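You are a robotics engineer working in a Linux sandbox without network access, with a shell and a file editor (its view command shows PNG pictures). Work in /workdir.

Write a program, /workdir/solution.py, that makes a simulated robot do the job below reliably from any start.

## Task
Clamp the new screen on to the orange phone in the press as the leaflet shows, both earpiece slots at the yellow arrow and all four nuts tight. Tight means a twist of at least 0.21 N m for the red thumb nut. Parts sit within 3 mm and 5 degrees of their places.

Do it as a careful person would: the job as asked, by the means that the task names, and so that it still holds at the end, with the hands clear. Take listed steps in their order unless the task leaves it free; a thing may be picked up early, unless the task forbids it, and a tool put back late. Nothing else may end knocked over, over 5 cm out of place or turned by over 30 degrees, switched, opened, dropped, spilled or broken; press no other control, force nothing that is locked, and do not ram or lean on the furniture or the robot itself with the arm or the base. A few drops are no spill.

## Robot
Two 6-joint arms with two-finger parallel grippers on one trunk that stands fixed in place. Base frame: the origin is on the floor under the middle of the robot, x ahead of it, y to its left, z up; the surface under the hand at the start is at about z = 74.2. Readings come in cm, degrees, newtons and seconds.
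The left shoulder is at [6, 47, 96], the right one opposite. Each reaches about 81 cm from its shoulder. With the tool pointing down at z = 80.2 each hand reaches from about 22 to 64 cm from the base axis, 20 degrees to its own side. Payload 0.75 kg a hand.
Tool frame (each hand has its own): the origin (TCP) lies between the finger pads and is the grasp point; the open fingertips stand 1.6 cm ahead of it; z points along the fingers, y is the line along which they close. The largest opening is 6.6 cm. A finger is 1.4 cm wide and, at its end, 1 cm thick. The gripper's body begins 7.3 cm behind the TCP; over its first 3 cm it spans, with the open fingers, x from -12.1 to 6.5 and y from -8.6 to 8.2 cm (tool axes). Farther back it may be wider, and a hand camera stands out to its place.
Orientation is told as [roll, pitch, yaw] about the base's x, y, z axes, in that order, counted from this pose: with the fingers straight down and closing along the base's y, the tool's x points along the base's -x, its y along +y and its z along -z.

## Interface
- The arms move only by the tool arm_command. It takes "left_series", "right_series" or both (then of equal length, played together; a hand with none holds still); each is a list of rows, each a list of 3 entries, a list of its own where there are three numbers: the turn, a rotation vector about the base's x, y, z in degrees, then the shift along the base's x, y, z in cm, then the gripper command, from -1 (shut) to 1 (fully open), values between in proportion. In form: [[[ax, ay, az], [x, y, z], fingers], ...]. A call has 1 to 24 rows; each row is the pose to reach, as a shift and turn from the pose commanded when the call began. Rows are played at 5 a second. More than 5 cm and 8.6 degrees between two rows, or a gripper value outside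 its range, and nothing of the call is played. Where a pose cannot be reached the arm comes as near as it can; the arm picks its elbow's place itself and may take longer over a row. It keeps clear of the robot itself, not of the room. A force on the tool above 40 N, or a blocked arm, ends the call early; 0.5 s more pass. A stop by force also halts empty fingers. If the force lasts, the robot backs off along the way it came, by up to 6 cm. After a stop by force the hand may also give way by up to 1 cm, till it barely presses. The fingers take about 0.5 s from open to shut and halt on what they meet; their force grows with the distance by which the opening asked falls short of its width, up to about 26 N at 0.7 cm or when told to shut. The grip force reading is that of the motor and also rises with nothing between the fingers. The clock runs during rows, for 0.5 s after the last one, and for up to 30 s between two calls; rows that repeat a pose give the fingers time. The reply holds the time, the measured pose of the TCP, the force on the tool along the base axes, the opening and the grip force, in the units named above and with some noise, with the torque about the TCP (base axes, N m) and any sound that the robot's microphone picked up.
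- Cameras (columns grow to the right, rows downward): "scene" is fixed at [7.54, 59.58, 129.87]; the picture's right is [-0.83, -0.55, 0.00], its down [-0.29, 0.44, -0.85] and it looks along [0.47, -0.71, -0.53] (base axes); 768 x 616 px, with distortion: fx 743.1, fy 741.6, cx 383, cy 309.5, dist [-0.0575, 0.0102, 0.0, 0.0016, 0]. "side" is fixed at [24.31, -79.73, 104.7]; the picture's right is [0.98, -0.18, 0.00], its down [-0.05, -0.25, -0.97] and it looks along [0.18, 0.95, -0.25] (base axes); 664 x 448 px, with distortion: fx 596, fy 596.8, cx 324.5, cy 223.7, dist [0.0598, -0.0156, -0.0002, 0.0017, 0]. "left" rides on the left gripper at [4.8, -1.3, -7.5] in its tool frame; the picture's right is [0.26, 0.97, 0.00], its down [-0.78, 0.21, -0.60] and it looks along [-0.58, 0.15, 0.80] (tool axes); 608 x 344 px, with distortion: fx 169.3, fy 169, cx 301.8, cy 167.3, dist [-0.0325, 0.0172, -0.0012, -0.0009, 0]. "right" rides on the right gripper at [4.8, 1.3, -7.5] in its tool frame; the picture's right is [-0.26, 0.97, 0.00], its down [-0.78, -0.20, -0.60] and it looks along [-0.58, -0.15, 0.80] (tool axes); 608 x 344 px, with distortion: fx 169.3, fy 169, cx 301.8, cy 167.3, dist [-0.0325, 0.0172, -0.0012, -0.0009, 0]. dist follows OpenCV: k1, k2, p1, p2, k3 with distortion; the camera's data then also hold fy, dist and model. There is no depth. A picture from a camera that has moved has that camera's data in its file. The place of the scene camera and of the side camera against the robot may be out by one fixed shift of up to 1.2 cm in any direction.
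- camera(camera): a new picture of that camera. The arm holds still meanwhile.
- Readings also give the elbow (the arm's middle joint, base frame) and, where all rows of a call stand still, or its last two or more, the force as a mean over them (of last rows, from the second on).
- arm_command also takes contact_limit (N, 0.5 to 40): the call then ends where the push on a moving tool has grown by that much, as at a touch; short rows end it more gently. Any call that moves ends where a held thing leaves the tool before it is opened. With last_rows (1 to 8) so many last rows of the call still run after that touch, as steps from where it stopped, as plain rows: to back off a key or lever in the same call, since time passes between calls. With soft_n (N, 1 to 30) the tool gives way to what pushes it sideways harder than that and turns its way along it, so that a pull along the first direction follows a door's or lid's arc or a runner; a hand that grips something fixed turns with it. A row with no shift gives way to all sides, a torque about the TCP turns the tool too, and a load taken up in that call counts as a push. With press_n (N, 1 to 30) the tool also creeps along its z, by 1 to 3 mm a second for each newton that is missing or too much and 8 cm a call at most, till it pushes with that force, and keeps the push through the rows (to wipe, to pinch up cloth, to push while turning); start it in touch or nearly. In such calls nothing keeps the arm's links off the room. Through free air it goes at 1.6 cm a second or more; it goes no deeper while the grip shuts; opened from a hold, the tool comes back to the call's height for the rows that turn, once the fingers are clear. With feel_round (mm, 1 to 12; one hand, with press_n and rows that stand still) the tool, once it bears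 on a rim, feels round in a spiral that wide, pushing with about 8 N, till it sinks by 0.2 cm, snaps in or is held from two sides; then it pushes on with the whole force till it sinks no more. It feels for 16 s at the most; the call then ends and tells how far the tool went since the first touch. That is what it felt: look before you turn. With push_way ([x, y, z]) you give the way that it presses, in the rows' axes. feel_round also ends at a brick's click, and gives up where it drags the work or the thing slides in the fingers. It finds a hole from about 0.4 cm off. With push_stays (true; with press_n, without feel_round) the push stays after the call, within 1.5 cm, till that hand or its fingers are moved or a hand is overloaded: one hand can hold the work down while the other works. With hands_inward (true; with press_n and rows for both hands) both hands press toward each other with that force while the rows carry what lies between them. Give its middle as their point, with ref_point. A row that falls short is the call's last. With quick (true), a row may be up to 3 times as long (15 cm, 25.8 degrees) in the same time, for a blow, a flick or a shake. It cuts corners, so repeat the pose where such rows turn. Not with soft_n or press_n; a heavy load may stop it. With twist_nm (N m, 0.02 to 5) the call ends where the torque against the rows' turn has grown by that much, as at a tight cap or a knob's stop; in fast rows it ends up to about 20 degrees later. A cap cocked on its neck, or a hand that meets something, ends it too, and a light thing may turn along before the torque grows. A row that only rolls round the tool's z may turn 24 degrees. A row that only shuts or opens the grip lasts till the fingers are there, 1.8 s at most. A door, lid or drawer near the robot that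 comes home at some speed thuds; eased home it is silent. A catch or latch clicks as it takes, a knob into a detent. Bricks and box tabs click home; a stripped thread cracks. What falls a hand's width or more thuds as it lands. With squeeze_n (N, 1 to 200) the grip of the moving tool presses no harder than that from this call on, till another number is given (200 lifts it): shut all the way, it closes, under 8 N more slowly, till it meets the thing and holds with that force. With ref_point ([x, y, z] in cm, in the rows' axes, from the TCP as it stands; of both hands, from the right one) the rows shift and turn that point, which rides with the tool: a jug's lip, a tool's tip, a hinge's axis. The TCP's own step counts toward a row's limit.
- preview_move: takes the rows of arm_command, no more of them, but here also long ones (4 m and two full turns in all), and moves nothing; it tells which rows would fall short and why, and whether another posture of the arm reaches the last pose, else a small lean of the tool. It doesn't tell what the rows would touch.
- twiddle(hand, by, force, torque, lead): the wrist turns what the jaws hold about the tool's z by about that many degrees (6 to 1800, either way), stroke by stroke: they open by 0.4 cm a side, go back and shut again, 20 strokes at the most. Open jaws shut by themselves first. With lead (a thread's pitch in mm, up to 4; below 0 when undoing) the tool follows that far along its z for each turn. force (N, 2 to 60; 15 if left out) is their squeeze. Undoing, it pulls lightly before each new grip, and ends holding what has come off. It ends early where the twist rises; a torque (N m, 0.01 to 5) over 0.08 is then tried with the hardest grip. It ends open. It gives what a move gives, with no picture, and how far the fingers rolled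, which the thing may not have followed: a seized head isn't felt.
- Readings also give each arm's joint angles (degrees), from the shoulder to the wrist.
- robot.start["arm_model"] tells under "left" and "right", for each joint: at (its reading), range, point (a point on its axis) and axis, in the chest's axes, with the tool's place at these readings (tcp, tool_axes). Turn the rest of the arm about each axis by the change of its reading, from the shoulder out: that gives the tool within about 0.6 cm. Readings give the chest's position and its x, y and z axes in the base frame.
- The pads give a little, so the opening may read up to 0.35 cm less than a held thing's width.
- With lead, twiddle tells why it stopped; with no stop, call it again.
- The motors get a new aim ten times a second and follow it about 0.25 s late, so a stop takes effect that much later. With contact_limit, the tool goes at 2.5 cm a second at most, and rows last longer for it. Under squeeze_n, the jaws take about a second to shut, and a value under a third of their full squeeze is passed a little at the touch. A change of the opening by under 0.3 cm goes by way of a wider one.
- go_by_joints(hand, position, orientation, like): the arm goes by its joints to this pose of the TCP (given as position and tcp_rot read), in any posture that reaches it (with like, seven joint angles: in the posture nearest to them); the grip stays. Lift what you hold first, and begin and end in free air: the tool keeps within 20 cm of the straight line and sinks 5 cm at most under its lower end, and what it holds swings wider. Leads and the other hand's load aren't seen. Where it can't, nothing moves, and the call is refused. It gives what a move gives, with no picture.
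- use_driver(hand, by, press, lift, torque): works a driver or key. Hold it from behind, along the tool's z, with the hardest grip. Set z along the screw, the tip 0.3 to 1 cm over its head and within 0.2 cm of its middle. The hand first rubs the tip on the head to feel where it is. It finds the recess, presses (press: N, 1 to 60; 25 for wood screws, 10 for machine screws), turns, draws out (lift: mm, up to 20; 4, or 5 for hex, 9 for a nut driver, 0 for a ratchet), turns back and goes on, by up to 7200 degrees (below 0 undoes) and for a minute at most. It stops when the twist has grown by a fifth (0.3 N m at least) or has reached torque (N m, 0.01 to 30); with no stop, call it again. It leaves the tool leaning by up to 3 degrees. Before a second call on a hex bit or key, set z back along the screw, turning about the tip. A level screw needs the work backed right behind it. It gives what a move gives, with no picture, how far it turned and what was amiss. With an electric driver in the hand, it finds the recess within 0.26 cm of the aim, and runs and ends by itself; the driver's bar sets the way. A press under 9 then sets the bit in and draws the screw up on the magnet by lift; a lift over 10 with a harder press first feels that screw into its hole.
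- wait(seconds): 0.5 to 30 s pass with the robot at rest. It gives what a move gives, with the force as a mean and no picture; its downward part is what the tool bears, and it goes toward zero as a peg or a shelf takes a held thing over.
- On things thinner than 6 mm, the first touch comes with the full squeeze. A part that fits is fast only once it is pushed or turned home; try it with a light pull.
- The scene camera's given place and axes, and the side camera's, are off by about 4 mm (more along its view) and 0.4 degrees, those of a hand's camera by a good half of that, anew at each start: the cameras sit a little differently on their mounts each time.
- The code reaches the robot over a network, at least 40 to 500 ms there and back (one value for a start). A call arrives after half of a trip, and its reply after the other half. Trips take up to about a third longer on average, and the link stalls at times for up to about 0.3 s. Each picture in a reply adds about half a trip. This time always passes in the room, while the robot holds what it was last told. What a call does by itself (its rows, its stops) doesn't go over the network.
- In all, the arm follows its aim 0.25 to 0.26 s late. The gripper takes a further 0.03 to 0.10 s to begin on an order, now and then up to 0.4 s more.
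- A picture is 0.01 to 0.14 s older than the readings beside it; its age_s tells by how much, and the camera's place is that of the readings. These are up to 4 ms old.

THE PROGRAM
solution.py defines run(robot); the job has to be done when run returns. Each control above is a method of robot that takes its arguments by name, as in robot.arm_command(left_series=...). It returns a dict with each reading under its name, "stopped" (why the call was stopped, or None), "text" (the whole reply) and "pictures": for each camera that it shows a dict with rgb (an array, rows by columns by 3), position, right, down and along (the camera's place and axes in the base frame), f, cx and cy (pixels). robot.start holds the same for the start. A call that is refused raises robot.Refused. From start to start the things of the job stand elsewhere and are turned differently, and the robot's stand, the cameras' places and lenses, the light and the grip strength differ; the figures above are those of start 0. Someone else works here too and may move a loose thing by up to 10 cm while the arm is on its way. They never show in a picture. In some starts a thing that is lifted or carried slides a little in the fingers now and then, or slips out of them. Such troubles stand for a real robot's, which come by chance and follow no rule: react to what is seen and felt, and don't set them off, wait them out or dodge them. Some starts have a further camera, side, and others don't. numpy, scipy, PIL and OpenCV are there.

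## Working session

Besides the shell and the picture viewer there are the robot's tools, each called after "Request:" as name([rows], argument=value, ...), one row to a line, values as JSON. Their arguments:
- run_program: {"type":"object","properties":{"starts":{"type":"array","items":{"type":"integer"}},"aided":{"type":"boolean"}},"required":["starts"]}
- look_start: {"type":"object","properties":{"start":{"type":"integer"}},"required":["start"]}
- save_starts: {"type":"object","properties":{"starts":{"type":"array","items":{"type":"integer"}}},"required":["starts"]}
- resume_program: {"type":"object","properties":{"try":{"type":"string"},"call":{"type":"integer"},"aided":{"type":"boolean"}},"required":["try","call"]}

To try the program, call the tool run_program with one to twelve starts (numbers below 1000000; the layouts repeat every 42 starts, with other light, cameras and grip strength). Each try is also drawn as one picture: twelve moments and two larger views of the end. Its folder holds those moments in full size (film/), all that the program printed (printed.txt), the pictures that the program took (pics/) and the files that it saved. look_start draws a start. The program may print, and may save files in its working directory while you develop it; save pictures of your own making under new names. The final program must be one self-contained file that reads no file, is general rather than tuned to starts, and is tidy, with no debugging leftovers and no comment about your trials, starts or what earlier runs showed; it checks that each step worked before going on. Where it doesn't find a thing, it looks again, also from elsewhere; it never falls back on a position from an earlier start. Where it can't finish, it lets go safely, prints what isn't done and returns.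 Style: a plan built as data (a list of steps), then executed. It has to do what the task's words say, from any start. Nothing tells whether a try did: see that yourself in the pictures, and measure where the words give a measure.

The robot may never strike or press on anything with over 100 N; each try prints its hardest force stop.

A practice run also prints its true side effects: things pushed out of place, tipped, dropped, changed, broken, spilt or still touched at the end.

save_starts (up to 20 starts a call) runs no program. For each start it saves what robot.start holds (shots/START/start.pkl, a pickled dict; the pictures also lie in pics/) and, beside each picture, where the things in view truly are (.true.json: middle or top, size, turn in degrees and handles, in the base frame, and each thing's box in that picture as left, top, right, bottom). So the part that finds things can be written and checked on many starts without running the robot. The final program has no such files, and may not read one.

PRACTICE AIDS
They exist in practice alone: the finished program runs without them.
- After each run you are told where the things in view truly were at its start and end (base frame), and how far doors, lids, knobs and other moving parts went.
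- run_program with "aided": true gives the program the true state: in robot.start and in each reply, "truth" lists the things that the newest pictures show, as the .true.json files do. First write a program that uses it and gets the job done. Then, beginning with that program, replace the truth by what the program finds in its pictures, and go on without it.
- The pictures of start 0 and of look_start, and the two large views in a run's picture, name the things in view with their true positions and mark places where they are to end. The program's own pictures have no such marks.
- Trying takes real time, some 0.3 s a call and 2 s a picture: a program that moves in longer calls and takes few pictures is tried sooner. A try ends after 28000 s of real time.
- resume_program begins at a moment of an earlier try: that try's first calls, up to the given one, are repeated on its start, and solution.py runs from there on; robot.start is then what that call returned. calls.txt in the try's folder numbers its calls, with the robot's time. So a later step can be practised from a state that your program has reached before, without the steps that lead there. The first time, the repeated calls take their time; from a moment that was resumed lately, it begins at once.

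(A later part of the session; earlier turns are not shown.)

```bash
cd /workdir && cat src/30_vision.py src/40_arm.py
```

```text
# ------------------------------------------------------------------ vision

MOUNT = {hand: pose(squared_up(np.array([[-0.2555 * s, -0.7755, -0.5775],
                                         [0.967, -0.205 * s, -0.153 * s],
                                         [0.0, -0.5975, 0.802]])), at)
         for hand, s, at in (('right', 1, (4.77, 1.26, -7.49)), ('left', -1, (4.76, -1.29, -7.59)))}
FINGER_TIP = Solid([(x, y, 1.8) for x in (0.9, -0.5) for y in (-0.12, 0.45)]
                   + [(x, y, -3) for x in (2.25, -1.7) for y in (-0.12, 1.9)])
FINGER_ROOT = Solid([(x, y, z) for y in (-0.12, 2.5)
                     for x, z in ((2.25, -3), (-1.7, -3), (2.95, -4.2), (2.95, -5.2), (2.2, -6.5), (-1.9, -6.5))])


def finger_solids(opening):
    """The fingers' bodies with their places in the tool's frame."""
    places = [pose(np.diag([1.0, s, 1.0]), (0, s * opening / 2, 0)) for s in (1, -1)]
    return [(solid, place) for place in places for solid in (FINGER_TIP, FINGER_ROOT)]


def finger_edges(opening):
    """The silhouettes of the fingers' ends, as a part in the tool's frame."""
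    line = np.array([(-0.94, 0.195, -1), (-0.055, -0.03, 1.6), (0.893, -0.01, 1.6), (0.862, 0.25, 1.6),
                     (1.4, 1.317, -1), (0.8, 0.25, 0.3)]) + (0, opening / 2, 0) + (-0.035, 0, -0.04)
    return Part([Strokes([c[0:2], c[1:3], c[3:5]], c[5]) for c in (line, line * (1, -1, 1))])


class View:
    """A picture, the best guess of its camera's pose, and the bodies that block its sight."""

    def __init__(self, picture, camera=None):
        self.camera = camera
        self.rgb = picture['rgb'].astype(np.float32)
        self.focal = np.array([picture['f'], picture.get('fy', picture['f'])])
        self.centre = np.array([picture['cx'], picture['cy']])
        self.dist = picture.get('dist', np.zeros(5))
        axes = squared_up(np.c_[picture['right'], picture['down'], picture['along']])
        self.told = pose(axes, picture['position'])
        self.pose = self.told
        self.blocks = []  # (solid, its pose in the camera's frame)

    def pixels(self, points):
        local = carry(inv(self.pose), points)
        depth = np.maximum(local[..., 2], 0.05)
        x, y = np.clip(local[..., 0] / depth, -3, 3), np.clip(local[..., 1] / depth, -3, 3)
        k1, k2, p1, p2, k3 = self.dist
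        r = x * x + y * y
        scale = 1 + r * (k1 + r * (k2 + r * k3))
        bent = np.stack([x * scale + 2 * p1 * x * y + p2 * (r + 2 * x * x),
                         y * scale + p1 * (r + 2 * y * y) + 2 * p2 * x * y], -1)
        return bent * self.focal + self.centre

    def sees(self, points, also=()):
        """Which points are in the picture and hidden by nothing; also: more (solid, world pose)."""
        at = self.pixels(points)
        local = carry(inv(self.pose), points)
        seen = (local[:, 2] > 1) & (at > 3).all(1) & (at < np.array(self.rgb.shape[1::-1]) - 4).all(1)
        for solid, place in self.blocks:
            back = inv(place)
            seen[seen] = ~solid.hides(back[:3, 3], carry(back, local[seen]))
        for solid, place in also:
            back = inv(place)
            seen[seen] = ~solid.hides(carry(back, self.pose[:3, 3]), carry(back, points[seen]))
        return seen

    def colours(self, at, smooth=cv2.INTER_LINEAR):
        at = at.astype(np.float32)
        return cv2.remap(self.rgb, at[..., 0], at[..., 1], smooth, borderMode=cv2.BORDER_REPLICATE)


def scan(view, part, centre, reach, yaws, cell=0.25, keep=3):
    """The likeliest level poses of a part within reach of a point, as (score, pose)."""
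    span = int(np.ceil(reach / cell))
    margin = int(np.ceil(part.radius / cell)) + 3
    steps = np.arange(-span - margin, span + margin + 1) * cell
    grid = np.stack([*np.meshgrid(steps, steps), np.zeros((len(steps),) * 2)], -1) + centre
    slopes, maps = {}, {}

    def edge_map(level, mix, sector):
        if level not in slopes:
            points = grid + level * 0.2 * UP
            image = cv2.GaussianBlur(view.colours(view.pixels(points)), (0, 0), 0.6)
            coarse = points[::2, ::2]
            seen = view.sees(coarse.reshape(-1, 3)).reshape(coarse.shape[:2]).astype(np.uint8)
            seen = cv2.erode(cv2.resize(seen, image.shape[:2], interpolation=cv2.INTER_NEAREST), np.ones((3, 3)))
            slopes[level] = (*np.gradient(image, axis=(1, 0)), seen > 0)
        if (level, mix, sector) not in maps:
            across, along, seen = slopes[level]
            gx, gy = across @ np.float32(mix), along @ np.float32(mix)
            c, s = np.cos(sector * np.pi / 12), np.sin(sector * np.pi / 12)
            fall = -(gx * c + gy * s) - np.abs(gy * c - gx * s)
            score = cv2.dilate(np.clip(fall / 9, 0, 1).astype(np.float32), np.ones((2, 2)))
            score = np.where(seen, cv2.blur(score, (2, 2), anchor=(0, 0)), np.float32(0.3))
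            maps[level, mix, sector] = score
        return maps[level, mix, sector]

    size = 2 * span + 1
    scores = np.zeros((len(yaws), size, size), np.float32)
    for total, yaw in zip(scores, yaws):
        place = flat(*centre, yaw)
        points, normals, mixes, weights, _ = part.edges(carry(inv(place), view.pose[:3, 3]))
        every = 2 if len(points) > 150 else 1
        points, normals = points[::every] @ place[:3, :3].T, normals[::every] @ place[:3, :3].T
        sectors = np.round(np.arctan2(normals[:, 1], normals[:, 0]) * 12 / np.pi).astype(int) % 24
        cells = np.round(points[:, :2] / cell).astype(int) + margin
        weights = weights[::every] / weights[::every].sum()
        for (i, j), z, mix, sector, weight in zip(cells, points[:, 2], mixes[::every], sectors, weights):
            total += np.float32(weight) * edge_map(round(z / 0.2), tuple(mix), sector)[j:j + size, i:i + size]
    found = []
    for _ in range(keep):
        k, j, i = np.unravel_index(scores.argmax(), scores.shape)
        found.append((float(scores[k, j, i]),
                      flat(centre[0] + (i - span) * cell, centre[1] + (j - span) * cell, centre[2], yaws[k])))
        alike = np.abs(wrap(np.asarray(yaws) - yaws[k], part.period or 360)) < 25
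        scores[alike, max(0, j - 4):j + 5, max(0, i - 4):i + 5] = 0
    return found


class Fit:
    """A part's pose in a view, how well its edges bear it out, and what they tell (information)."""

    def __init__(self, place, match, count, total, information):
        self.place, self.information = place, information
        self.match = match                     # the share of the edges in view that were found
        self.count, self.total = count, total  # edges found, and all that the part has

    def worth(self):
        return self.match * self.count


def edge_offsets(view, at, along, across, mixes, reach):
    """How far across its line each edge is found (pixels), and how strong it is there."""
    steps = np.arange(-reach - 1.5, reach + 1.6, 0.5)
    line = at[:, None] + across[:, None] * steps[:, None]
    profile = sum((view.colours(line + shift * along[:, None], cv2.INTER_CUBIC) * mixes[:, None]).sum(2)
                  for shift in (-1, 0, 1)) / 3
    fall, steps = profile[:, :-4] - profile[:, 4:], steps[2:-2]
    rows = np.arange(len(at))
    peak = (fall[:, 1:-1] >= fall[:, :-2]) & (fall[:, 1:-1] >= fall[:, 2:])
    merit = np.minimum(fall, 25 + 0.15 * fall) * np.exp(-0.5 * (steps / (1.2 * reach)) ** 2)
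    best = np.argmax(np.where(peak, merit[:, 1:-1], -1e3), 1) + 1
    before, top, after = fall[rows, best - 1], fall[rows, best], fall[rows, best + 1]
    fine = np.clip(0.5 * (before - after) / np.minimum(before - 2 * top + after, -1e-6), -1, 1)
    return steps[best] + 0.5 * fine, np.where(peak[rows, best - 1], top, 0)


def fit_edges(view, part, start, expected, spread, reaches=(6, 4, 2.5, 2, 1.5), also=()):
    """Fit a part's pose to the edges, under a prior of the given mean and covariance."""
    place, firmness = start, np.linalg.inv(spread)
    for reach in reaches:
        edges = part.edges(carry(inv(place), view.pose[:3, 3]))
        seen = view.sees(carry(place, edges[0]), also)
        if seen.sum() < 8:
            return Fit(place, 0.0, 0, len(seen), np.zeros((6, 6)))
        points, normals, mixes, weights, ways = (column[seen] for column in edges)
        at = view.pixels(carry(place, points))
        along = unit(view.pixels(carry(place, points + 0.02 * ways)) - at)
        across = np.c_[along[:, 1], -along[:, 0]]
        across *= np.sign(((view.pixels(carry(place, points + 0.02 * normals)) - at) * across).sum(1))[:, None]
        offsets, strength = edge_offsets(view, at, along, across, mixes, reach)
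        goal = at + across * offsets[:, None]
        trust = weights * np.clip((strength - 4) / 12, 0, 1)

        def misses(m):
            return ((view.pixels(carry(m, points)) - goal) * across).sum(1)

        base = misses(place)
        slope = np.stack([(misses(nudged(place, 0.01 * e)) - base) / 0.01 for e in np.eye(6)], 1)
        off, step = gap(expected, place), np.zeros(6)
        for scale in np.geomspace(reach, max(0.35, reach / 5), 6):
            weight = trust / (1 + ((base + slope @ step) / scale) ** 2) ** 2 / max(0.7, scale) ** 2
            information = slope.T @ (slope * weight[:, None])
            step = -np.linalg.solve(information + firmness, slope.T @ (weight * base) + firmness @ off)
        place = nudged(place, step)
    good = (np.abs(misses(place)) < 0.8) & (strength > 6)
    return Fit(place, weights[good].sum() / weights.sum(), int(good.sum()), len(seen), information)
# -------------------------------------------------------------------- arms

SLACK = np.array([0.2, 0.88, 0.28, 0.25, 0.28, 0.3])  # half the dead band of each joint
SAG = np.array([0.0, -1.3, -0.35, 0.0, 0.0, 0.0])     # command less reading in the middle of it


class Linkage:
    """Kinematics of one arm: waist, shoulder, elbow and a three-joint wrist."""

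    def __init__(self, model, chest):
        live = [i for i, (low, high) in enumerate(model['range']) if high > low]
        self.live = live
        self.limits = np.array(model['range'])[live]
        self.points = np.array(model['point'])[live] + chest
        self.axes = unit(np.array(model['axis'])[live])
        self.home = pose(squared_up(np.array(model['tool_axes']).T), model['tcp'] + chest)
        frames = self.frames(-np.array(model['at'])[live])
        self.points = np.array([carry(f, p) for f, p in zip(frames, self.points)])
        self.axes = np.array([f[:3, :3] @ a for f, a in zip(frames, self.axes)])
        self.home = frames[-1] @ self.home
        self.shoulder, elbow, wrist = self.points[[1, 2, 4]]
        self.ahead = unit(np.cross(self.axes[1], UP))
        self.upper, self.fore = np.linalg.norm(elbow - self.shoulder), np.linalg.norm(wrist - elbow)
        self.rest = [np.arctan2(v[2], v @ self.ahead) for v in (elbow - self.shoulder, wrist - elbow)]
        self.length = np.linalg.norm(self.home[:3, 3] - wrist)

    def frames(self, q):
        m, frames = np.eye(4), []
        for axis, point, angle in zip(self.axes, self.points, q):
            rot = turn(axis * angle)
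            m = m @ pose(rot, point - rot @ point)
            frames.append(m)
        return frames

    def forward(self, q):
        return self.frames(q)[-1] @ self.home

    def jacobian(self, q):
        """Nudge of the tool (cm, degrees) for each degree of each joint."""
        frames = self.frames(q)
        tip = carry(frames[-1], self.home[:3, 3])
        axes = np.array([f[:3, :3] @ a for f, a in zip(frames, self.axes)])
        points = np.array([carry(f, p) for f, p in zip(frames, self.points)])
        return np.vstack([np.radians(np.cross(axes, tip - points)).T, axes.T])

    def inverse(self, tools):
        """Joint angles (elbow up) for a stack of tool poses, and the reach to spare (cm)."""
        wrist = tools[:, :3, 3] - self.length * tools[:, :3, 2] - self.shoulder
        out, height = np.hypot(wrist[:, 0], wrist[:, 1]), wrist[:, 2]
        heading = np.arctan2(wrist[:, 1], wrist[:, 0])
        span = np.clip(np.hypot(out, height), 10, self.upper + self.fore - 1e-3)
        slant = np.arctan2(height, out)
        upper = slant + np.arccos((span ** 2 + self.upper ** 2 - self.fore ** 2) / (2 * span * self.upper))
        fore = slant - np.arccos((span ** 2 + self.fore ** 2 - self.upper ** 2) / (2 * span * self.fore))
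        waist = heading - np.arctan2(self.ahead[1], self.ahead[0])
        pitch = self.rest[1] - fore
        arm = Rotation.from_rotvec(waist[:, None] * UP) * Rotation.from_rotvec(pitch[:, None] * self.axes[1])
        frame = squared_up(np.c_[self.axes[3], self.axes[4], np.cross(self.axes[3], self.axes[4])])
        m = frame.T @ arm.inv().as_matrix() @ tools[:, :3, :3] @ self.home[:3, :3].T @ frame
        q = np.degrees(np.c_[waist * self.axes[0, 2], self.rest[0] - upper, pitch - self.rest[0] + upper,
                             np.arctan2(m[:, 1, 0], -m[:, 2, 0]), np.arccos(np.clip(m[:, 0, 0], -1, 1)),
                             np.arctan2(m[:, 0, 1], m[:, 0, 2]) * np.sign(self.axes[5] @ self.axes[3])])
        return q, self.reach(height) - out

    def reach(self, height):
        """How far out the wrist can be held at this height above the shoulder."""
        lowest = self.rest[0] - np.radians(self.limits[1, 1])
        drop = np.minimum(self.upper * np.sin(lowest) - height, self.fore)
        at_stop = self.upper * np.cos(lowest) + np.sqrt(self.fore ** 2 - np.maximum(drop, 0) ** 2)
        return np.minimum(at_stop, np.sqrt(np.maximum((self.upper + self.fore - 0.35) ** 2 - height ** 2, 0)))

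    def joints(self, tool):
        """Joint angles for one tool pose, made exact for the model's slightly skew axes."""
        q = self.inverse(tool[None])[0][0]
        for _ in range(2):
            slope = self.jacobian(q)
            q = q + np.clip(np.linalg.solve(slope.T @ slope + 1e-4 * np.eye(6),
                                            slope.T @ gap(self.forward(q), tool)), -2, 2)
        return q



HAND_BODY = [Solid(prism(box(*x, *y), *z)) for x, y, z in (
    ((2.5, 6.5), (-3.5, 3.5), (-11, -7.3)), ((-3, 3), (-8.6, 8.6), (-10.3, -7.3)),
    ((-12.3, -3), (-3, 3), (-14, -8.8)), ((-4, 4), (-4.5, 4.5), (-22, -10)))]
HAND_CORNERS = np.vstack([solid.corners for solid in HAND_BODY])
FINGER_BODY = Solid([(x, y, 1.6) for x in (0.7, -0.7) for y in (0, 1.0)]
                    + [(x, y, -3) for x in (2.25, -1.7) for y in (0, 1.9)])
WIDEST = 6.6
SHUT = 0.0


class Arm:
    """Moves one arm through joint readings, making up for the sag and the dead bands of its joints."""

    def __init__(self, robot, hand, world):
        self.robot, self.hand, self.world = robot, hand, world
        self.link = Linkage(robot.start['arm_model'][hand], np.array(robot.start['chest position']))
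        self.joints, self.tool, self.camera = hand + ' joints', hand + ' tool', hand
        self.opening, self.squeeze, self.holds = WIDEST, None, None
        self.read(robot.start)
        self.aim = self.q + SAG
        self.last_look = self.link.forward(self.q)
        world.arms[self.joints] = self
        world.put(self.joints, None, np.zeros(6), JOINT_ERRORS)
        world.put(self.tool, self.joints, np.eye(4), WOBBLE)
        world.put(self.camera, self.tool, MOUNT[hand], MOUNT_ERRORS)

    def read(self, reply):
        turned = Rotation.from_euler('xyz', reply[self.hand + '_tcp_rot'], degrees=True).as_matrix()
        self.q = self.link.joints(pose(turned @ DOWN_TOOL, reply[self.hand + '_position']))
        self.width = reply[self.hand + '_width']
        self.torque = np.array(reply[self.hand + '_moment'])
        self.stopped = reply.get('stopped')

    def place(self, q=None):
        """The true pose of the tool at these joint readings."""
        values = self.world.values
        return self.link.forward((self.q if q is None else q) + values[self.joints]) @ values[self.tool]

    def solve(self, tool):
        """The joint readings at which the tool truly has this pose."""
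        values = self.world.values
        return self.link.joints(tool @ inv(values[self.tool])) - values[self.joints]

    def strain(self, tools):
        """How near each pose is to the arm's limits; infinite beyond them."""
        q, spare = self.link.inverse(np.asarray(tools))
        q = q - self.world.values[self.joints]
        limits = self.link.limits
        straight = np.degrees(self.link.rest[1] - self.link.rest[0])
        margins = np.c_[(limits[1, 1] - 1.2 - q[:, 1]) / 2.5, (q[:, 2] - straight - 13) / 8,
                        (q[:, 4] - 12) / 8, (limits[4, 1] - 5 - q[:, 4]) / 5,
                        (110 - np.abs(q[:, 3])) / 15, (limits[5, 1] - 5 - np.abs(q[:, 5])) / 4]
        return np.where((margins > 0).all(1) & (spare > -0.5), np.exp(-np.maximum(margins, 0)).sum(1), np.inf)

    def play(self, aims, hold=1, **options):
        """Command these joint aims, a row each, with further rows where a step is too long."""
        steps, last = [], self.aim
        for aim in aims:
            step = gap(self.link.forward(last), self.link.forward(aim))
            count = int(max(np.linalg.norm(step[:3]) / 4.5, np.linalg.norm(step[3:]) / 8)) + 1
            steps += list(np.linspace(last, aim, count + 1)[1:])
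            last = aim
        steps += [last] * hold
        if self.squeeze:
            options['squeeze_n'] = self.squeeze
        for part in np.array_split(steps, -(-len(steps) // 24)):
            start = self.link.forward(self.aim)
            rows = [gap(start, self.link.forward(aim)).round(4).tolist() for aim in part]
            rows = [[row[3:], row[:3], 2 * self.opening / WIDEST - 1] for row in rows]
            self.read(self.robot.arm_command(**{self.hand + '_series': rows}, **options))
            self.aim = self.q.copy() if self.stopped else part[-1]
            if self.stopped:
                break

    def follow(self, path, free=True, **options):
        """Pass through these joint readings.  In free air the aim is then squared with the readings."""
        slack = np.clip(self.aim - SAG - self.q, -SLACK, SLACK)
        aims, mark, run = [], self.q, np.zeros(6)
        for q in path:
            step = np.where(np.abs(q - mark) > 0.1, q - mark, 0)
            slack = np.where(step != 0, np.sign(step) * SLACK, slack)
            mark, run = mark + step, np.where(step * run < 0, 0, run) + step
            aims.append(q + SAG + slack)
        self.play(aims, **options)
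        if free and not self.stopped:
            reckoned = np.clip(self.aim - SAG - self.q, -SLACK, SLACK)
            self.aim = self.q + SAG + np.where(np.abs(run) > 0.7, slack, reckoned)

    def line(self, goal, pace=1.0, **options):
        """Move the tool straight to a pose, by so many cm a row."""
        start = self.place()
        step = gap(start, goal)
        count = int(max(np.linalg.norm(step[:3]), np.linalg.norm(step[3:]) / 3) / pace) + 1
        self.follow([self.solve(nudged(start, step * (k + 1) / count)) for k in range(count)], **options)

    def settle(self, goal):
        """Reach a near pose exactly: every joint takes a short run-up, as in coming down to it."""
        q = self.solve(goal)
        down = self.solve(raised(goal, -0.5)) - q
        way = np.where(np.abs(down) > 0.05, np.sign(down), 1.0)
        back, end = q + SAG - way * (0.6 + SLACK), q + SAG + way * SLACK
        self.play([back, back] + list(np.linspace(back, end, 4)), hold=2)
        if not self.stopped:
            self.aim = self.q + SAG + way * SLACK

    def grip(self, opening, squeeze=None):
        """Set the fingers' opening; shut, they hold with the given squeeze."""
        self.opening, self.squeeze = opening, squeeze or self.squeeze
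        self.play([self.aim], hold=4 if opening == SHUT else 1)
```

```bash
cd /workdir && cat src/50_world.py src/60_eyes.py src/70_plan.py
```

```text
# ------------------------------------------------------------------- world

JOINT_ERRORS = (1.0, 1.5, 2.0, 4.0, 2.5, 2.5)          # true joint angles less their readings
WOBBLE = np.array([0.2, 0.2, 0.2, 0.45, 0.45, 0.45])  # what these leave unexplained at the tool
MOUNT_ERRORS = (0.18, 0.15, 0.22, 0.25, 0.25, 0.25)
STAND_ERRORS = (0.8, 0.8, 0.8, 0.45, 0.45, 0.45)
LYING = (2.0, 2.0, 0.03, 0.15, 0.15, 15.0)            # a thing just found, lying level
MODEL_ERRORS = np.diag(np.square([0.015, 0.015, 0.025, 0.15, 0.15, 0.08]))


class World:
    """Where everything is believed to be: a tree of poses with one covariance (a Kalman filter).

    An arm's root holds the errors of its joint readings; its tool and camera hang on it, and so does
    what it holds."""

    def __init__(self):
        self.values, self.parents, self.slots, self.arms = {}, {}, {}, {}
        self.cov = np.zeros((0, 0))

    def put(self, name, parent, value, spread):
        """Set a pose within its parent anew, forgetting what was known of it."""
        if name not in self.slots:
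            self.slots[name] = slice(len(self.cov), len(self.cov) + 6)
            self.cov = np.pad(self.cov, (0, 6))
        self.values[name], self.parents[name] = value, parent
        self.cov[self.slots[name]] = self.cov[:, self.slots[name]] = 0
        self.loosen(name, spread)

    def loosen(self, name, spread):
        self.cov[self.slots[name], self.slots[name]] += np.diag(np.square(spread))

    def fade(self, name, share, spread):
        """Keep only a share of what is known of a small offset."""
        slot = self.slots[name]
        self.values[name] = nudged(np.eye(4), share * gap(np.eye(4), self.values[name]))
        self.cov[slot] *= share
        self.cov[:, slot] *= share
        self.loosen(name, spread * np.sqrt(1 - share ** 2))

    def locate(self, name):
        """A pose in the base frame, and how it is nudged by each unknown."""
        slope = np.zeros((6, len(self.cov)))
        if name is None:
            return np.eye(4), slope
        if name in self.arms:
            arm = self.arms[name]
            q = arm.q + self.values[name]
            slope[:, self.slots[name]] = arm.link.jacobian(q)
            return arm.link.forward(q), slope
        base, slope = self.locate(self.parents[name])
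        place = base @ self.values[name]
        slope = lever(place[:3, 3], base[:3, 3]) @ slope
        slope[:, self.slots[name]] += np.kron(np.eye(2), base[:3, :3])
        return place, slope

    def place(self, name, frame=None):
        return inv(self.locate(frame)[0]) @ self.locate(name)[0]

    def relative(self, name, frame):
        """As locate, but with the nudges that the frame doesn't share."""
        (place, slope), (base, base_slope) = self.locate(name), self.locate(frame)
        return place, slope - lever(place[:3, 3], base[:3, 3]) @ base_slope

    def rehang(self, name, parent):
        """From now on the thing moves with this parent."""
        place, slope = self.relative(name, parent)
        base = self.place(parent)
        change = np.eye(len(self.cov))
        change[self.slots[name]] = np.kron(np.eye(2), base[:3, :3].T) @ slope
        self.cov = change @ self.cov @ change.T
        self.values[name], self.parents[name] = inv(base) @ place, parent

    def expect(self, name, view):
        """Where a view should show a thing: the pose, its nudges and their covariance."""
        view.pose = self.place(view.camera)
        place, slope = self.relative(name, view.camera)
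        return place, slope, slope @ self.cov @ slope.T + MODEL_ERRORS

    def absorb(self, name, view, fit):
        """Take in a fit made under the prior that expect gave."""
        place, slope, spread = self.expect(name, view)
        cross, miss = self.cov @ slope.T, gap(place, fit.place)
        step = cross @ np.linalg.solve(spread, miss)
        for other, slot in self.slots.items():
            if other in self.arms:
                self.values[other] = self.values[other] + step[slot]
            else:
                self.values[other] = nudged(self.values[other], step[slot])
        gain = np.linalg.solve(np.eye(6) + fit.information @ spread, fit.information)
        self.cov -= cross @ gain @ cross.T
        self.cov = (self.cov + self.cov.T) / 2
        for arm in self.arms:  # long steps aren't quite straight
            self.loosen(arm, np.full(6, 0.01 * step[self.slots[arm]] @ step[self.slots[arm]]))
        view.pose = self.place(view.camera)

# ------------------------------------------------------------------ seeing

NUTS = ['nut 1', 'nut 2', 'nut 3', 'nut 4']
PARTS = {'press': PRESS, 'phone': PHONE, 'screen': SCREEN, 'plate': PLATE, 'rest': REST, **dict.fromkeys(NUTS, NUT)}
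REST_HEIGHT = 1.2
GOOD_MATCH = 0.66


class Eyes:
    """Takes pictures, finds the things in them and keeps the world up to date."""

    def __init__(self, robot, world, arms):
        self.robot, self.world, self.arms = robot, world, arms
        self.known = set()
        self.slot_sign = 0.0  # evidence that the screen's slot is at the end that its x points to
        self.fixed = [name for name in robot.start['pictures'] if name not in arms]
        for name in self.fixed:
            world.put(name, None, View(robot.start['pictures'][name]).told, STAND_ERRORS)

    def look(self, camera, picture=None):
        view = View(picture or self.robot.camera(camera=camera)['pictures'][camera], camera)
        if camera in self.arms:
            arm, reading = self.arms[camera], view.told @ inv(MOUNT[camera])
            arm.q = arm.link.joints(reading)
            way = gap(arm.last_look, reading) / np.repeat([9.0, 35.0], 3)
            self.world.fade(arm.tool, 0.997 * np.exp(-way @ way), WOBBLE)
            arm.last_look = reading
            back = inv(self.world.values[camera])
            view.blocks = [(solid, back @ place) for solid, place in finger_solids(arm.width)]
        view.pose = self.world.place(camera)
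        return view

    def sight_fingers(self, view):
        """Learn how the camera sits on its hand from where it shows the fingers."""
        arm, blocks = self.arms[view.camera], view.blocks
        place, _, spread = self.world.expect(arm.tool, view)
        view.blocks = []
        fit = fit_edges(view, finger_edges(arm.width), place, place, spread, (8, 6, 4, 3, 2, 1.5))
        view.blocks = blocks
        if fit.match > GOOD_MATCH:
            self.world.absorb(arm.tool, view, fit)

    def in_the_way(self, name):
        """The bodies that may hide a thing."""
        return [(solid, self.world.place(other)) for other in self.known - {name, 'rest'}
                for solid in PARTS[other].opaque]

    def shows(self, view, name):
        """The share of a thing's edges that should be in plain view."""
        place = self.world.place(name)
        points = PARTS[name].edges(carry(inv(place), view.pose[:3, 3]))[0]
        return view.sees(carry(place, points), self.in_the_way(name)).mean()

    def track(self, view, name, need=GOOD_MATCH):
        """Find a thing about where it is believed to be, and take in what that tells."""
        part, others = PARTS[name], self.in_the_way(name)
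        place, _, spread = self.world.expect(name, view)
        if part is PLATE and np.linalg.norm(self.world.place(name, 'press')[:2, 3]) < 9:
            part = HANDLE
        errors = np.sqrt(np.diag(spread))
        turning = errors[5] if part.period else 0.0
        doubt = errors[:3].max() + np.radians(turning) * part.radius
        blur = doubt * view.focal[0] / np.linalg.norm(place[:3, 3] - view.pose[:3, 3])
        reaches = (6, 4, 2.5, 2, 1.5) if blur > 1 else (3, 2, 1.5)
        fit = fit_edges(view, part, place, place, spread, reaches, others)
        if blur > 2.5 and fit.match < 0.9:
            yaws = yaw_of(place) + 3.0 * np.arange(-int(turning), int(turning) + 1)
            for _, start in scan(view, part, place[:3, 3], 3 * errors[:2].max() + 0.5, yaws):
                start = start if part.period else pose(place[:3, :3], start[:3, 3])
                fit = max(fit, fit_edges(view, part, start, place, spread, also=others), key=Fit.worth)
        miss = gap(place, fit.place)
        found = fit.match >= need and fit.count >= 12 and miss @ np.linalg.solve(spread, miss) < 60
        if found:
            self.world.absorb(name, view, fit)
            if name == 'screen':
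                self.slot_sign += self.slot_darkness(view, 1) - self.slot_darkness(view, -1)
        return found

    def search(self, view, name, centre, reach):
        """Seek a thing that lies level within reach of a point, turned any way."""
        part = PARTS[name]
        others = self.in_the_way(name)
        taken = [self.world.place(other)[:3, 3] for other in self.known - {name, 'rest'} if PARTS[other] is part]
        yaws = np.arange(0, part.period or 1, 4.0)
        fits = []
        for _, start in scan(view, part, centre, reach, yaws, 0.25 if part is NUT else 0.35, keep=8):
            if in_work_area(start) and all(np.linalg.norm(start[:3, 3] - at) > 2.2 for at in taken):
                self.world.put('guess', None, start, LYING)
                fits.append(fit_edges(view, part, start, start, self.world.expect('guess', view)[2], also=others))
        fits = [fit for fit in fits if fit.match > 0.75 and fit.count > 0.4 * fit.total]
        if not fits:
            return False
        best = max(fits, key=Fit.worth).place
        self.world.put(name, None, flat(*best[:2, 3], centre[2], yaw_of(best)), LYING)
        if self.track(view, name):
            self.known.add(name)
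        return name in self.known

    def slot_darkness(self, view, end):
        """How much darker than the bezel beside it the place of the slot is, at one end of the screen."""
        points = carry(self.world.place('screen'), [[(end * 5.71, end * y, 0.5) for y in np.linspace(*span, 7)]
                                                    for span in ((-0.6, 0.6), (-2.0, -1.3))])
        if not view.sees(points.reshape(-1, 3), self.in_the_way('screen')).all():
            return 0.0
        slot, bezel = np.median(view.colours(view.pixels(points))[..., 0], axis=1)
        return max(0.0, 0.94 - slot / bezel) if bezel > 90 else 0.0


def in_work_area(place):
    x, y = place[:2, 3]
    return 28 < x < 72 and abs(y) < 52

# ---------------------------------------------------------------- planning


class Hold:
    """How a part is taken: its width, the opening, the fingertips' height, the squeeze, and the leeway along it."""

    def __init__(self, width, opening, floor, squeeze, leeway):
        self.width, self.opening, self.floor, self.squeeze, self.leeway = width, opening, floor, squeeze, leeway


HOLDS = {PHONE: Hold(5.8, WIDEST, 0.1, 22, 1.5), SCREEN: Hold(5.8, WIDEST, 0.05, 14, 1.5),
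         PLATE: Hold(1.7, 4.2, 1.7, 26, 1.2), NUT: Hold(2.75, 4.4, 0.6, 14, 0.0)}
SEATS = {'phone': flat(0, 0, 1.85, 0), 'screen': flat(0, 0, 2.4, 0), 'plate': flat(0, 0, 2.92, 0)}
TWINS = {PLATE: (0, 180), NUT: range(0, 360, 15)}  # turns that make no difference to the job


def spun(place, angle):
    return place @ flat(0, 0, 0, angle)


def grip_pose(floor, lean, spin=0.0, along=0.0):
    """The tool in a part's frame: leaning about its closing line, the lowest corner of its tips at floor."""
    rot = turn([0, 0, spin]) @ turn([0, lean, 0]) @ DOWN_TOOL
    return pose(rot, np.array([along, 0, floor + 0.7 * abs(np.sin(np.radians(lean)))]) - 1.6 * rot[:, 2])


class Room:
    """The things around, as points that the hand must keep clear of."""

    def __init__(self, world, names):
        self.points = np.vstack([carry(world.place(name), PARTS[name].cloud) for name in names]
                                + [np.array([[0, 0, TABLE]])])
        self.back = max(65.0, self.points[:, 0].max())  # the leaflet leans back from about here

    def clearance(self, tool, opening, load=(), graze=False):
        """The least gap round the hand and its load (solid, pose in the tool's frame).

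        With graze, the fingertips may be as low as they like."""
        near = self.points[np.linalg.norm(self.points - tool[:3, 3], axis=1) < 24]
        near = np.vstack([near, [tool[0, 3], tool[1, 3], TABLE - 5]])
        local = carry(inv(tool), near)
        corners = carry(tool, HAND_CORNERS)
        gaps = [min(solid.clearance(local).min() for solid in HAND_BODY) - 0.5, corners[:, 2].min() - TABLE - 0.5,
                (self.back + 0.7 * (corners[:, 2] - TABLE) - corners[:, 0]).min()]
        lowest = carry(tool, [(x, 0, 1.6) for x in (0.7, -0.7)])[:, 2].min()
        beside = local[(near[:, 2] > lowest - 0.02) | (near[:, 2] < TABLE - 1)] if graze else local
        beside = np.c_[beside[:, 0], np.abs(beside[:, 1]) - opening / 2, beside[:, 2]]
        gaps += [solid.clearance(beside).min() for solid in (FINGER_BODY, FINGER_ROOT)]
        for solid, place in load:
            gaps.append(solid.clearance(carry(inv(place), local)).min())
            lowest = min(lowest, carry(tool @ place, solid.corners)[:, 2].min())
        return min(gaps) if graze else min(gaps + [lowest - TABLE - 1.0])


def easiest(arm, tools, room, opening, strain=None):
    """The cost and the index of the easiest of some tool poses that has room."""
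    strain = arm.strain(tools) if strain is None else strain
    for k in np.argsort(strain):
        if np.isinf(strain[k]):
            break
        gap_left = room.clearance(tools[k], opening, graze=True)
        if gap_left > 0.25:
            return strain[k] + 2 * max(0, 0.8 - gap_left), k
    return np.inf, None


def grips_for(part):
    """The ways to hold a part, as (cost, the tool in the part's frame)."""
    hold = HOLDS[part]
    spins = (0,) if part in TWINS else (0, 180)
    shifts = np.unique(hold.leeway * np.array([-1, -0.5, 0, 0.5, 1]))
    return [((lean / 25) ** 2 + 0.25 * (lean < 0) + 0.3 * along ** 2, grip_pose(hold.floor, lean, spin, along))
            for lean in range(-45, 36, 5) for spin in spins for along in shifts]


def plan_carry(arm, part, start, goal, room):
    """The easiest way for an arm to take a part from one pose to another: (cost, grip, twin turn at the start)."""
    twins, opening = TWINS.get(part, (0,)), HOLDS[part].opening
    options = []
    for cost, grip in grips_for(part):
        ends = [np.array([spun(place, angle) @ grip for angle in twins]) for place in (start, goal)]
        strains = [arm.strain(tools) for tools in ends]
        options.append((cost + strains[0].min() + strains[1].min(), cost, grip, ends, strains))
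    best = np.inf, None, None
    for bound, cost, grip, ends, strains in sorted(options, key=lambda option: option[0]):
        if bound >= best[0]:
            break
        (first, k), (second, _) = (easiest(arm, t, room, opening, s) for t, s in zip(ends, strains))
        if cost + first + second < best[0]:
            best = cost + first + second, grip, twins[k]
    return best


def stroke_range(arm, stud, grip, room, opening):
    """The longest run of turns about a stud, rising, that an arm can make with this grip."""
    angles = np.arange(-180, 180, 5.0)
    tools = np.array([spun(stud, angle) @ grip for angle in angles])
    fine = arm.strain(tools) < 1.6
    fine[fine] = [room.clearance(tool, opening, graze=True) > 0.3 for tool in tools[fine]]
    roll = arm.link.inverse(tools)[0][:, 5]
    best, run = [], []
    for k in range(2 * len(angles)):
        j = k % len(angles)
        run = [] if not fine[j] else run + [angles[0] + 5 * k] if abs(roll[j] - roll[j - 1]) < 30 else []
        best = run if len(run) > len(best) else best
    return best
```

```bash
cd /workdir && cat src/80_job.py hooks.py build.py x1.py x2.py lg calls.py
```

```text
# --------------------------------------------------------------------- job

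FINGERTIPS = np.array([(0, 3, 1.6), (0, -3, 1.6)])
NUDGED = (0.25, 0.25, 0.02, 0.1, 0.1, 1.5)  # how far a loose thing may shift unnoticed
SLID = (0.15, 0.03, 0.15, 0.6, 2.0, 0.6)    # and a held one, in the tool's axes
JOSTLED = (0.03, 0.03, 0.0, 0.0, 0.0, 0.15)


class Trouble(Exception):
    """A step didn't work out."""


def outpost(hand, x, y, z, yaw, lean=0):
    """A tool pose given for the left hand, or its mirror image for the right one."""
    side = 1 if hand == 'left' else -1
    return pose(turn([0, 0, side * yaw]) @ turn([0, -lean, 0]) @ DOWN_TOOL, (x, side * y, z))


class Job:
    def __init__(self, robot):
        self.world = World()
        self.arms = {hand: Arm(robot, hand, self.world) for hand in ('left', 'right')}
        self.eyes = Eyes(robot, self.world, self.arms)
        self.parked = set()

    # ---- moving about

    def room(self, *without):
        return Room(self.world, self.eyes.known - set(without))

    def park(self, arm):
        if arm not in self.parked:
            self.travel(arm, outpost(arm.hand, 30, 40, 97, -35), alone=False)
            self.parked.add(arm)

    def travel(self, arm, goal, alone=True):
        """Go to a pose by the joints, rising over what is in the way, and come down on it from above."""
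        if alone:
            for other in self.arms.values():
                if other is not arm:
                    self.park(other)
        self.parked.discard(arm)
        room = self.room(arm.holds)
        load = [(solid, self.world.place(arm.holds, arm.tool)) for solid in PARTS[arm.holds].solids] if arm.holds else []
        end, pace = arm.solve(goal), 2.0 if arm.holds else 3.5
        count = int(max(np.abs(end - arm.q).max() / 2.2, np.linalg.norm(gap(arm.place(), goal)[:3])) / pace) + 3
        shares = np.linspace(0, 1, count + 1)
        shares = 0.5 * shares + 0.25 * (1 - np.cos(np.pi * shares))
        tools = [arm.place(arm.q + share * (end - arm.q)) for share in shares]
        lifts = np.array([next((h for h in np.arange(0, 16, 0.7) if room.clearance(raised(tool, h), arm.width, load) > 1.4), 16)
                          for tool in tools])
        spots = np.array([tool[:3, 3] for tool in tools])
        apart = np.linalg.norm(spots[:, None] - spots, axis=2)
        lifts = np.maximum((lifts - 0.7 * np.maximum(apart - 2.5, 0)).max(1), 0)
        if lifts[0] > 0.3:
            arm.line(raised(tools[0], lifts[0]), pace=1.5, hold=0)
        arm.follow([arm.solve(raised(tool, lift)) for tool, lift in zip(tools[1:], lifts[1:])])
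        if lifts[-1] > 0.3 and not arm.stopped:
            arm.line(goal)
        if arm.stopped:
            raise Trouble(f'the {arm.hand} arm was stopped on its way: {arm.stopped}')

    def watch(self, arm, name=None):
        """Look with a hand's camera at the press and at the thing in hand or ahead; is that where believed?"""
        view = self.eyes.look(arm.camera)
        self.view = view
        if self.eyes.shows(view, 'press') > 0.15:
            self.world.loosen('press', JOSTLED)
            self.eyes.track(view, 'press', need=0.5)
        if name:
            self.world.loosen(name, SLID if name == arm.holds else NUDGED)
            return self.eyes.track(view, name)

    def align(self, arm, name, goal, points, tolerance, tries=5):
        """Bring the tool to a goal that is worked out anew after each look; points of the tool must meet it."""
        for attempt in range(tries):
            if not self.watch(arm, name):
                raise Trouble(f'the {name} is not where it was')
            misses = carry(goal(), points) - carry(arm.place(), points)
            miss = max(np.linalg.norm(misses[:, :2], axis=1).max(), np.abs(misses[:, 2]).max() / 3.5)
            if miss < tolerance * (1 + 0.15 * attempt) or attempt == tries - 1:
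                return miss
            arm.settle(goal())

    # ---- finding things

    def seek(self, view, names):
        for name in names:
            if name not in self.eyes.known:
                level = TABLE + REST_HEIGHT * (name == 'screen')
                self.eyes.search(view, name, np.array([50, 0, level]), 45)

    def survey(self):
        names = ['press', 'phone', 'screen', 'plate'] + NUTS
        for arm in self.arms.values():
            self.park(arm)
        for camera in self.eyes.fixed:
            view = self.eyes.look(camera)
            for name in names:
                if name in self.eyes.known:
                    self.eyes.track(view, name)
            self.seek(view, names)
        for arm in self.arms.values():
            for post in ((36, 16, 93, -25, 0), (44, 14, 90, -75, 12), (38, 4, 89, 10, 0)):
                self.travel(arm, outpost(arm.hand, *post))
                view = self.eyes.look(arm.camera)
                self.eyes.sight_fingers(view)
                for name in names:
                    if name in self.eyes.known and self.eyes.shows(view, name) > 0.5:
                        self.eyes.track(view, name)
                self.seek(view, names)
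        self.world.put('rest', None, raised(self.world.place('screen'), -REST_HEIGHT), LYING)
        self.eyes.known.add('rest')

    # ---- picking up and setting down

    def turn_over(self, name, angle):
        self.world.values[name] = spun(self.world.values[name], angle)
        if name == 'screen' and angle:
            self.eyes.slot_sign *= -1

    def pick(self, arm, name, grip):
        hold = HOLDS[PARTS[name]]
        level = tilt_of(self.world.place(name))
        twist = yaw_of(self.world.place(name))

        def goal(lift=0.0):
            return raised(self.world.place(name) @ grip, lift)

        hover = PARTS[name].cloud[:, 2].max() - hold.floor + 0.6
        arm.opening = hold.opening
        self.travel(arm, goal(hover + 3))
        if not self.watch(arm, name):
            raise Trouble(f'the {name} is not where it was')
        arm.line(goal(hover))
        self.align(arm, name, lambda: goal(hover), FINGERTIPS, 0.15)
        arm.line(goal(0.3), pace=0.5)
        arm.line(goal(), pace=0.5, free=False)
        self.watch(arm, name)
        self.mark('down', arm, name, goal())
        arm.grip(SHUT, hold.squeeze)
        self.world.rehang(name, arm.tool)
        self.world.loosen(name, (0.1, 0.2, 0.1, 1.5, 1.5, 2.0))
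        arm.holds = name
        arm.line(raised(arm.place(), 2.5), pace=0.7)
        if abs(arm.width - hold.width) > 0.5 or not self.watch(arm, name):
            raise Trouble(f'the {name} is not in the hand')
        self.mark('lifted', arm, name, goal())

    def lower(self, arm, name, seat, hover, tolerance, depth=0.3):
        """Bring the held thing down on its seat in the press."""
        part = PARTS[name]
        twins = [spun(seat, angle) for angle in TWINS.get(part, (0,))] if part is not NUT else [seat]
        grip = inv(self.world.place(name, arm.tool))
        _, k = easiest(arm, np.array([self.world.place('press') @ twin @ grip for twin in twins]), self.room(name), arm.width)
        seat = twins[k or 0]

        def goal(lift=0.0):
            return raised(self.world.place('press') @ seat @ inv(self.world.place(name, arm.tool)), lift)

        self.travel(arm, goal(hover + 2.5))
        if not self.watch(arm, name):
            raise Trouble(f'the {name} is not in the hand')
        arm.line(goal(hover))
        points = carry(inv(grip), np.c_[box(-5, 5, -3, 3), np.zeros(4)] * (part is not NUT))
        self.align(arm, name, lambda: goal(hover), points, tolerance, tries=7)
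        self.mark('hover', arm, name, goal())
        arm.line(goal(-depth), pace=0.4, free=False)
        self.watch(arm, name)
        self.mark('seated', arm, name, goal())

    def let_go(self, arm, parent='press'):
        name, arm.holds = arm.holds, None
        self.world.rehang(name, parent)
        self.world.loosen(name, (0.1, 0.1, 0.15, 1, 1, 1))
        arm.grip(min(WIDEST, arm.width + 1.0))
        arm.line(raised(arm.place(), 4), pace=0.8)
        self.watch(arm, name)
        self.mark('left', arm, name, arm.place())

    def seat(self, name):
        part, room = PARTS[name], self.room(name)
        goal = self.world.place('press') @ SEATS[name]
        if name == 'screen' and self.eyes.slot_sign < 0:
            self.turn_over(name, 180)
        plans = [(*plan_carry(arm, part, self.world.place(name), goal, room), arm) for arm in self.arms.values()]
        cost, grip, twin, arm = min(plans, key=lambda plan: plan[0])
        self.turn_over(name, twin)
        self.pick(arm, name, grip)
        self.lower(arm, name, SEATS[name], {'phone': 1.0, 'screen': 0.5, 'plate': 1.7}[name], 0.08)
        self.let_go(arm)

    def mark(self, *details):
        pass
"""Development only: logging and overlays wrapped round the program's classes."""
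import pickle,time,traceback,sys
from dev import Rec
LOG=[];KEEP=[];PICS={}
def P(*a):
    LOG.append(' '.join(f'{x:.2f}' if isinstance(x,float) else str(np.round(x,2)).replace('  ',' ') if isinstance(x,np.ndarray) else str(x) for x in a))
def overlay_(view,items,scale=2):
    a=cv2.resize(view.rgb[...,::-1].astype(np.uint8),None,fx=scale,fy=scale,interpolation=cv2.INTER_CUBIC)
    for part,M,also in items:
        if not part.outlines: continue
        Q=carry(M,part.edges(carry(inv(M),view.pose[:3,3]))[0]); u=view.pixels(Q)
        for x,s in zip(u,view.sees(Q,also)):
            if s: cv2.circle(a,tuple(((x+.5)*scale*16-8).astype(int)),12,(0,255,0),-1,shift=4)
    return a
np.set_printoptions(suppress=True,linewidth=200)
STATE={'n':0,'fit':None}
_fit=fit_edges
def fit_edges(*a,**k):
    f=_fit(*a,**k)
    if STATE['fit'] is None or f.worth()>STATE['fit'].worth(): STATE['fit']=f
    return f
_look=Eyes.look
def look(s,camera,picture=None):
    v=_look(s,camera,picture); STATE['n']+=1; PICS[STATE['n']]=picture or STATE['rec'].log[-1][2]['pictures'][camera]; STATE['view']=v; v.n=STATE['n']; return v
Eyes.look=look
_track=Eyes.track
def track(s,view,name,*a,**k):
    STATE['fit']=None; before=s.world.place(name,view.camera); ok=_track(s,view,name,*a,**k); f=STATE['fit']
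    P(f'   v{view.n}',view.camera,name,'ok' if ok else 'FAIL',f'{f.match:.2f} {f.count}/{f.total}',f'{np.linalg.norm(gap(before,s.world.place(name,view.camera))[:3]):.2f}')
    if ok and name=='screen': LOG[-1]+=f' slot {s.slot_darkness(view,1):.2f} {s.slot_darkness(view,-1):.2f}'
    if ok: KEEP.append((view.n,view.camera,name,s.world.place(name,view.camera),getattr(s.arms.get(view.camera),'width',0),s.world.parents[name]))
    if not ok: cv2.imwrite(f'fail_{view.n:03d}_{name.replace(" ","")}.jpg',overlay_(view,[(PARTS[name],f.place,s.in_the_way(name))]))
    return ok
Eyes.track=track
def shot(job,tag):
    v=STATE['view']; v.pose=job.world.place(v.camera)
    cv2.imwrite(f'm_{v.n:03d}_{tag}.jpg',overlay_(v,[(PARTS[n],job.world.place(n),job.eyes.in_the_way(n)) for n in job.eyes.known]))
def mark(s,tag,arm,name,goal):
    w=s.world; o=STATE['rec'].last
    P(f'#{len(STATE["rec"].log)-1} t={o["time_s"]:.0f}',tag,name,arm.hand,'miss',gap(goal,arm.place()),'w',arm.width,'F',np.array(o[arm.hand+'_contact_force']).round(0))
    P('      in press',gap(np.eye(4),w.place(name,'press')),'in tool',w.place(name,arm.tool)[:3,3],'z',w.place(name)[2,3]-TABLE); shot(s,tag)
Job.mark=mark
_align=Job.align
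def align(s,*a,**k):
    n=STATE['n']; m=_align(s,*a,**k); P('  align',float(m),'looks',STATE['n']-n); return m
Job.align=align
def checkpoint(job,tag):
    rec=STATE['rec']; refs=[job.eyes]+list(job.arms.values())
    for x in refs: x.robot=None
    d={'values':job.world.values,'parents':job.world.parents,'slots':job.world.slots,'cov':job.world.cov,'known':job.eyes.known,'parked':[a.hand for a in job.parked],
       'arms':{h:{k:v for k,v in a.__dict__.items() if k not in('robot','world','link')} for h,a in job.arms.items()},'start':STATE['start0'],
       'job':{k:v for k,v in job.__dict__.items() if k not in('world','arms','eyes','parked','view','robot')},'eyes':{k:v for k,v in job.eyes.__dict__.items() if k not in('world','arms','robot')}}
    pickle.dump(d,open(f'ck_{tag}.pkl','wb'))
    for x in refs: x.robot=rec
    P('CHECKPOINT',tag,'call',len(rec.log)-1)
def restore(rec,path):
    d=pickle.load(open(path,'rb')); rec.start=STATE['start0']=d['start']; job=Job(rec); w=job.world
    w.values,w.parents,w.slots,w.cov=d['values'],d['parents'],d['slots'],d['cov']; job.eyes.__dict__.update(d['eyes']); job.parked={job.arms[h] for h in d['parked']}
    job.__dict__.update(d['job'])
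    for h,a in job.arms.items(): a.__dict__.update(d['arms'][h])
    return job
def devrun(robot,main):
    rec=STATE['rec']=Rec(robot); STATE['start0']=robot.start
    try: main(rec)
    except Exception: LOG.append(traceback.format_exc()); print(LOG[-1][-300:])
    finally:
        if STATE.get('keep'): pickle.dump((KEEP,PICS),open('keep.pkl','wb'))
        open('log.txt','w').write('\n'.join(LOG)+'\n')
        pickle.dump([(n,k,{a:b for a,b in o.items() if a!='pictures'}) for n,k,o in rec.log],open('log.pkl','wb'))
import sys,glob
s=''.join(open(f).read().rstrip('\n')+'\n\n' for f in sorted(glob.glob('/workdir/src/*.py'))).rstrip('\n')+'\n'
if len(sys.argv)>1: s+="\nimport sys\nsys.path.insert(0,'/workdir')\n"+open('/workdir/hooks.py').read()+open(sys.argv[1]).read()
open('/workdir/solution.py','w').write(s); compile(s,'solution.py','exec')
def main(r):
    STATE['keep']=1
    job=Job(r); job.survey()
    for h,a in job.arms.items(): P(h,job.world.values[a.joints],gap(MOUNT[h],job.world.values[h]))
    for n in sorted(job.eyes.known): P(n,job.world.place(n)[:3,3],yaw_of(job.world.place(n)))
    for n in('phone','screen','plate'):
        checkpoint(job,n); job.seat(n)
    checkpoint(job,'nuts')
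def run(robot): devrun(robot,main)
def main(r):
    job=restore(r,'/workdir/runs/014_start2/ck_turned.pkl')
    w=job.world; arm=job.arms['right']; name='nut 3'
    arm.grip(3.8); w.rehang(name,'press'); arm.holds=None
    arm.play([arm.aim+[0,0,0,0,0,-20*(j+1)] for j in range(14)])
    def rep(o):
        arm.read(o); job.watch(arm,name); job.mark('tw',arm,name,arm.place()); P('   ',[l for l in o['text'].split('\n') if not l.startswith(('left','chest','right_pos','right_tcp','right_elbow'))])
    for i in range(5):
        rep(r.twiddle(hand='right',by=360,force=12,torque=0.3,lead=1.25))
def run(robot): devrun(robot,main)
#!/bin/bash
# lg RUN [pattern to drop]
grep -v '^  File\|^    [a-z~^]\|^ *[~^]' /workdir/runs/$1*/log.txt | grep -v "${2:-  v.* ok }" | cut -c1-190
import pickle,sys,glob,numpy as np
np.set_printoptions(suppress=True,linewidth=220,precision=2)
L=pickle.load(open(glob.glob(f'/workdir/runs/{sys.argv[1]}*/log.pkl')[0],'rb'))
for i in range(int(sys.argv[2]),min(len(L),int(sys.argv[3]))):
    n,k,o=L[i]
    if n=='camera': continue
    h='left' if 'left_series' in k or k.get('hand')=='left' else 'right'
    rows=k.get(h+'_series',[[0,0,0]])
    print(i,h[0],len(rows),np.array(rows[-1][1]),np.array(rows[-1][0]),'->',o[h+'_position'],np.delete(o[h+'_joint angles'],2),np.round(o[h+'_contact_force']),o[h+'_moment'][2],o[h+'_width'],o.get('stopped') or '')
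```

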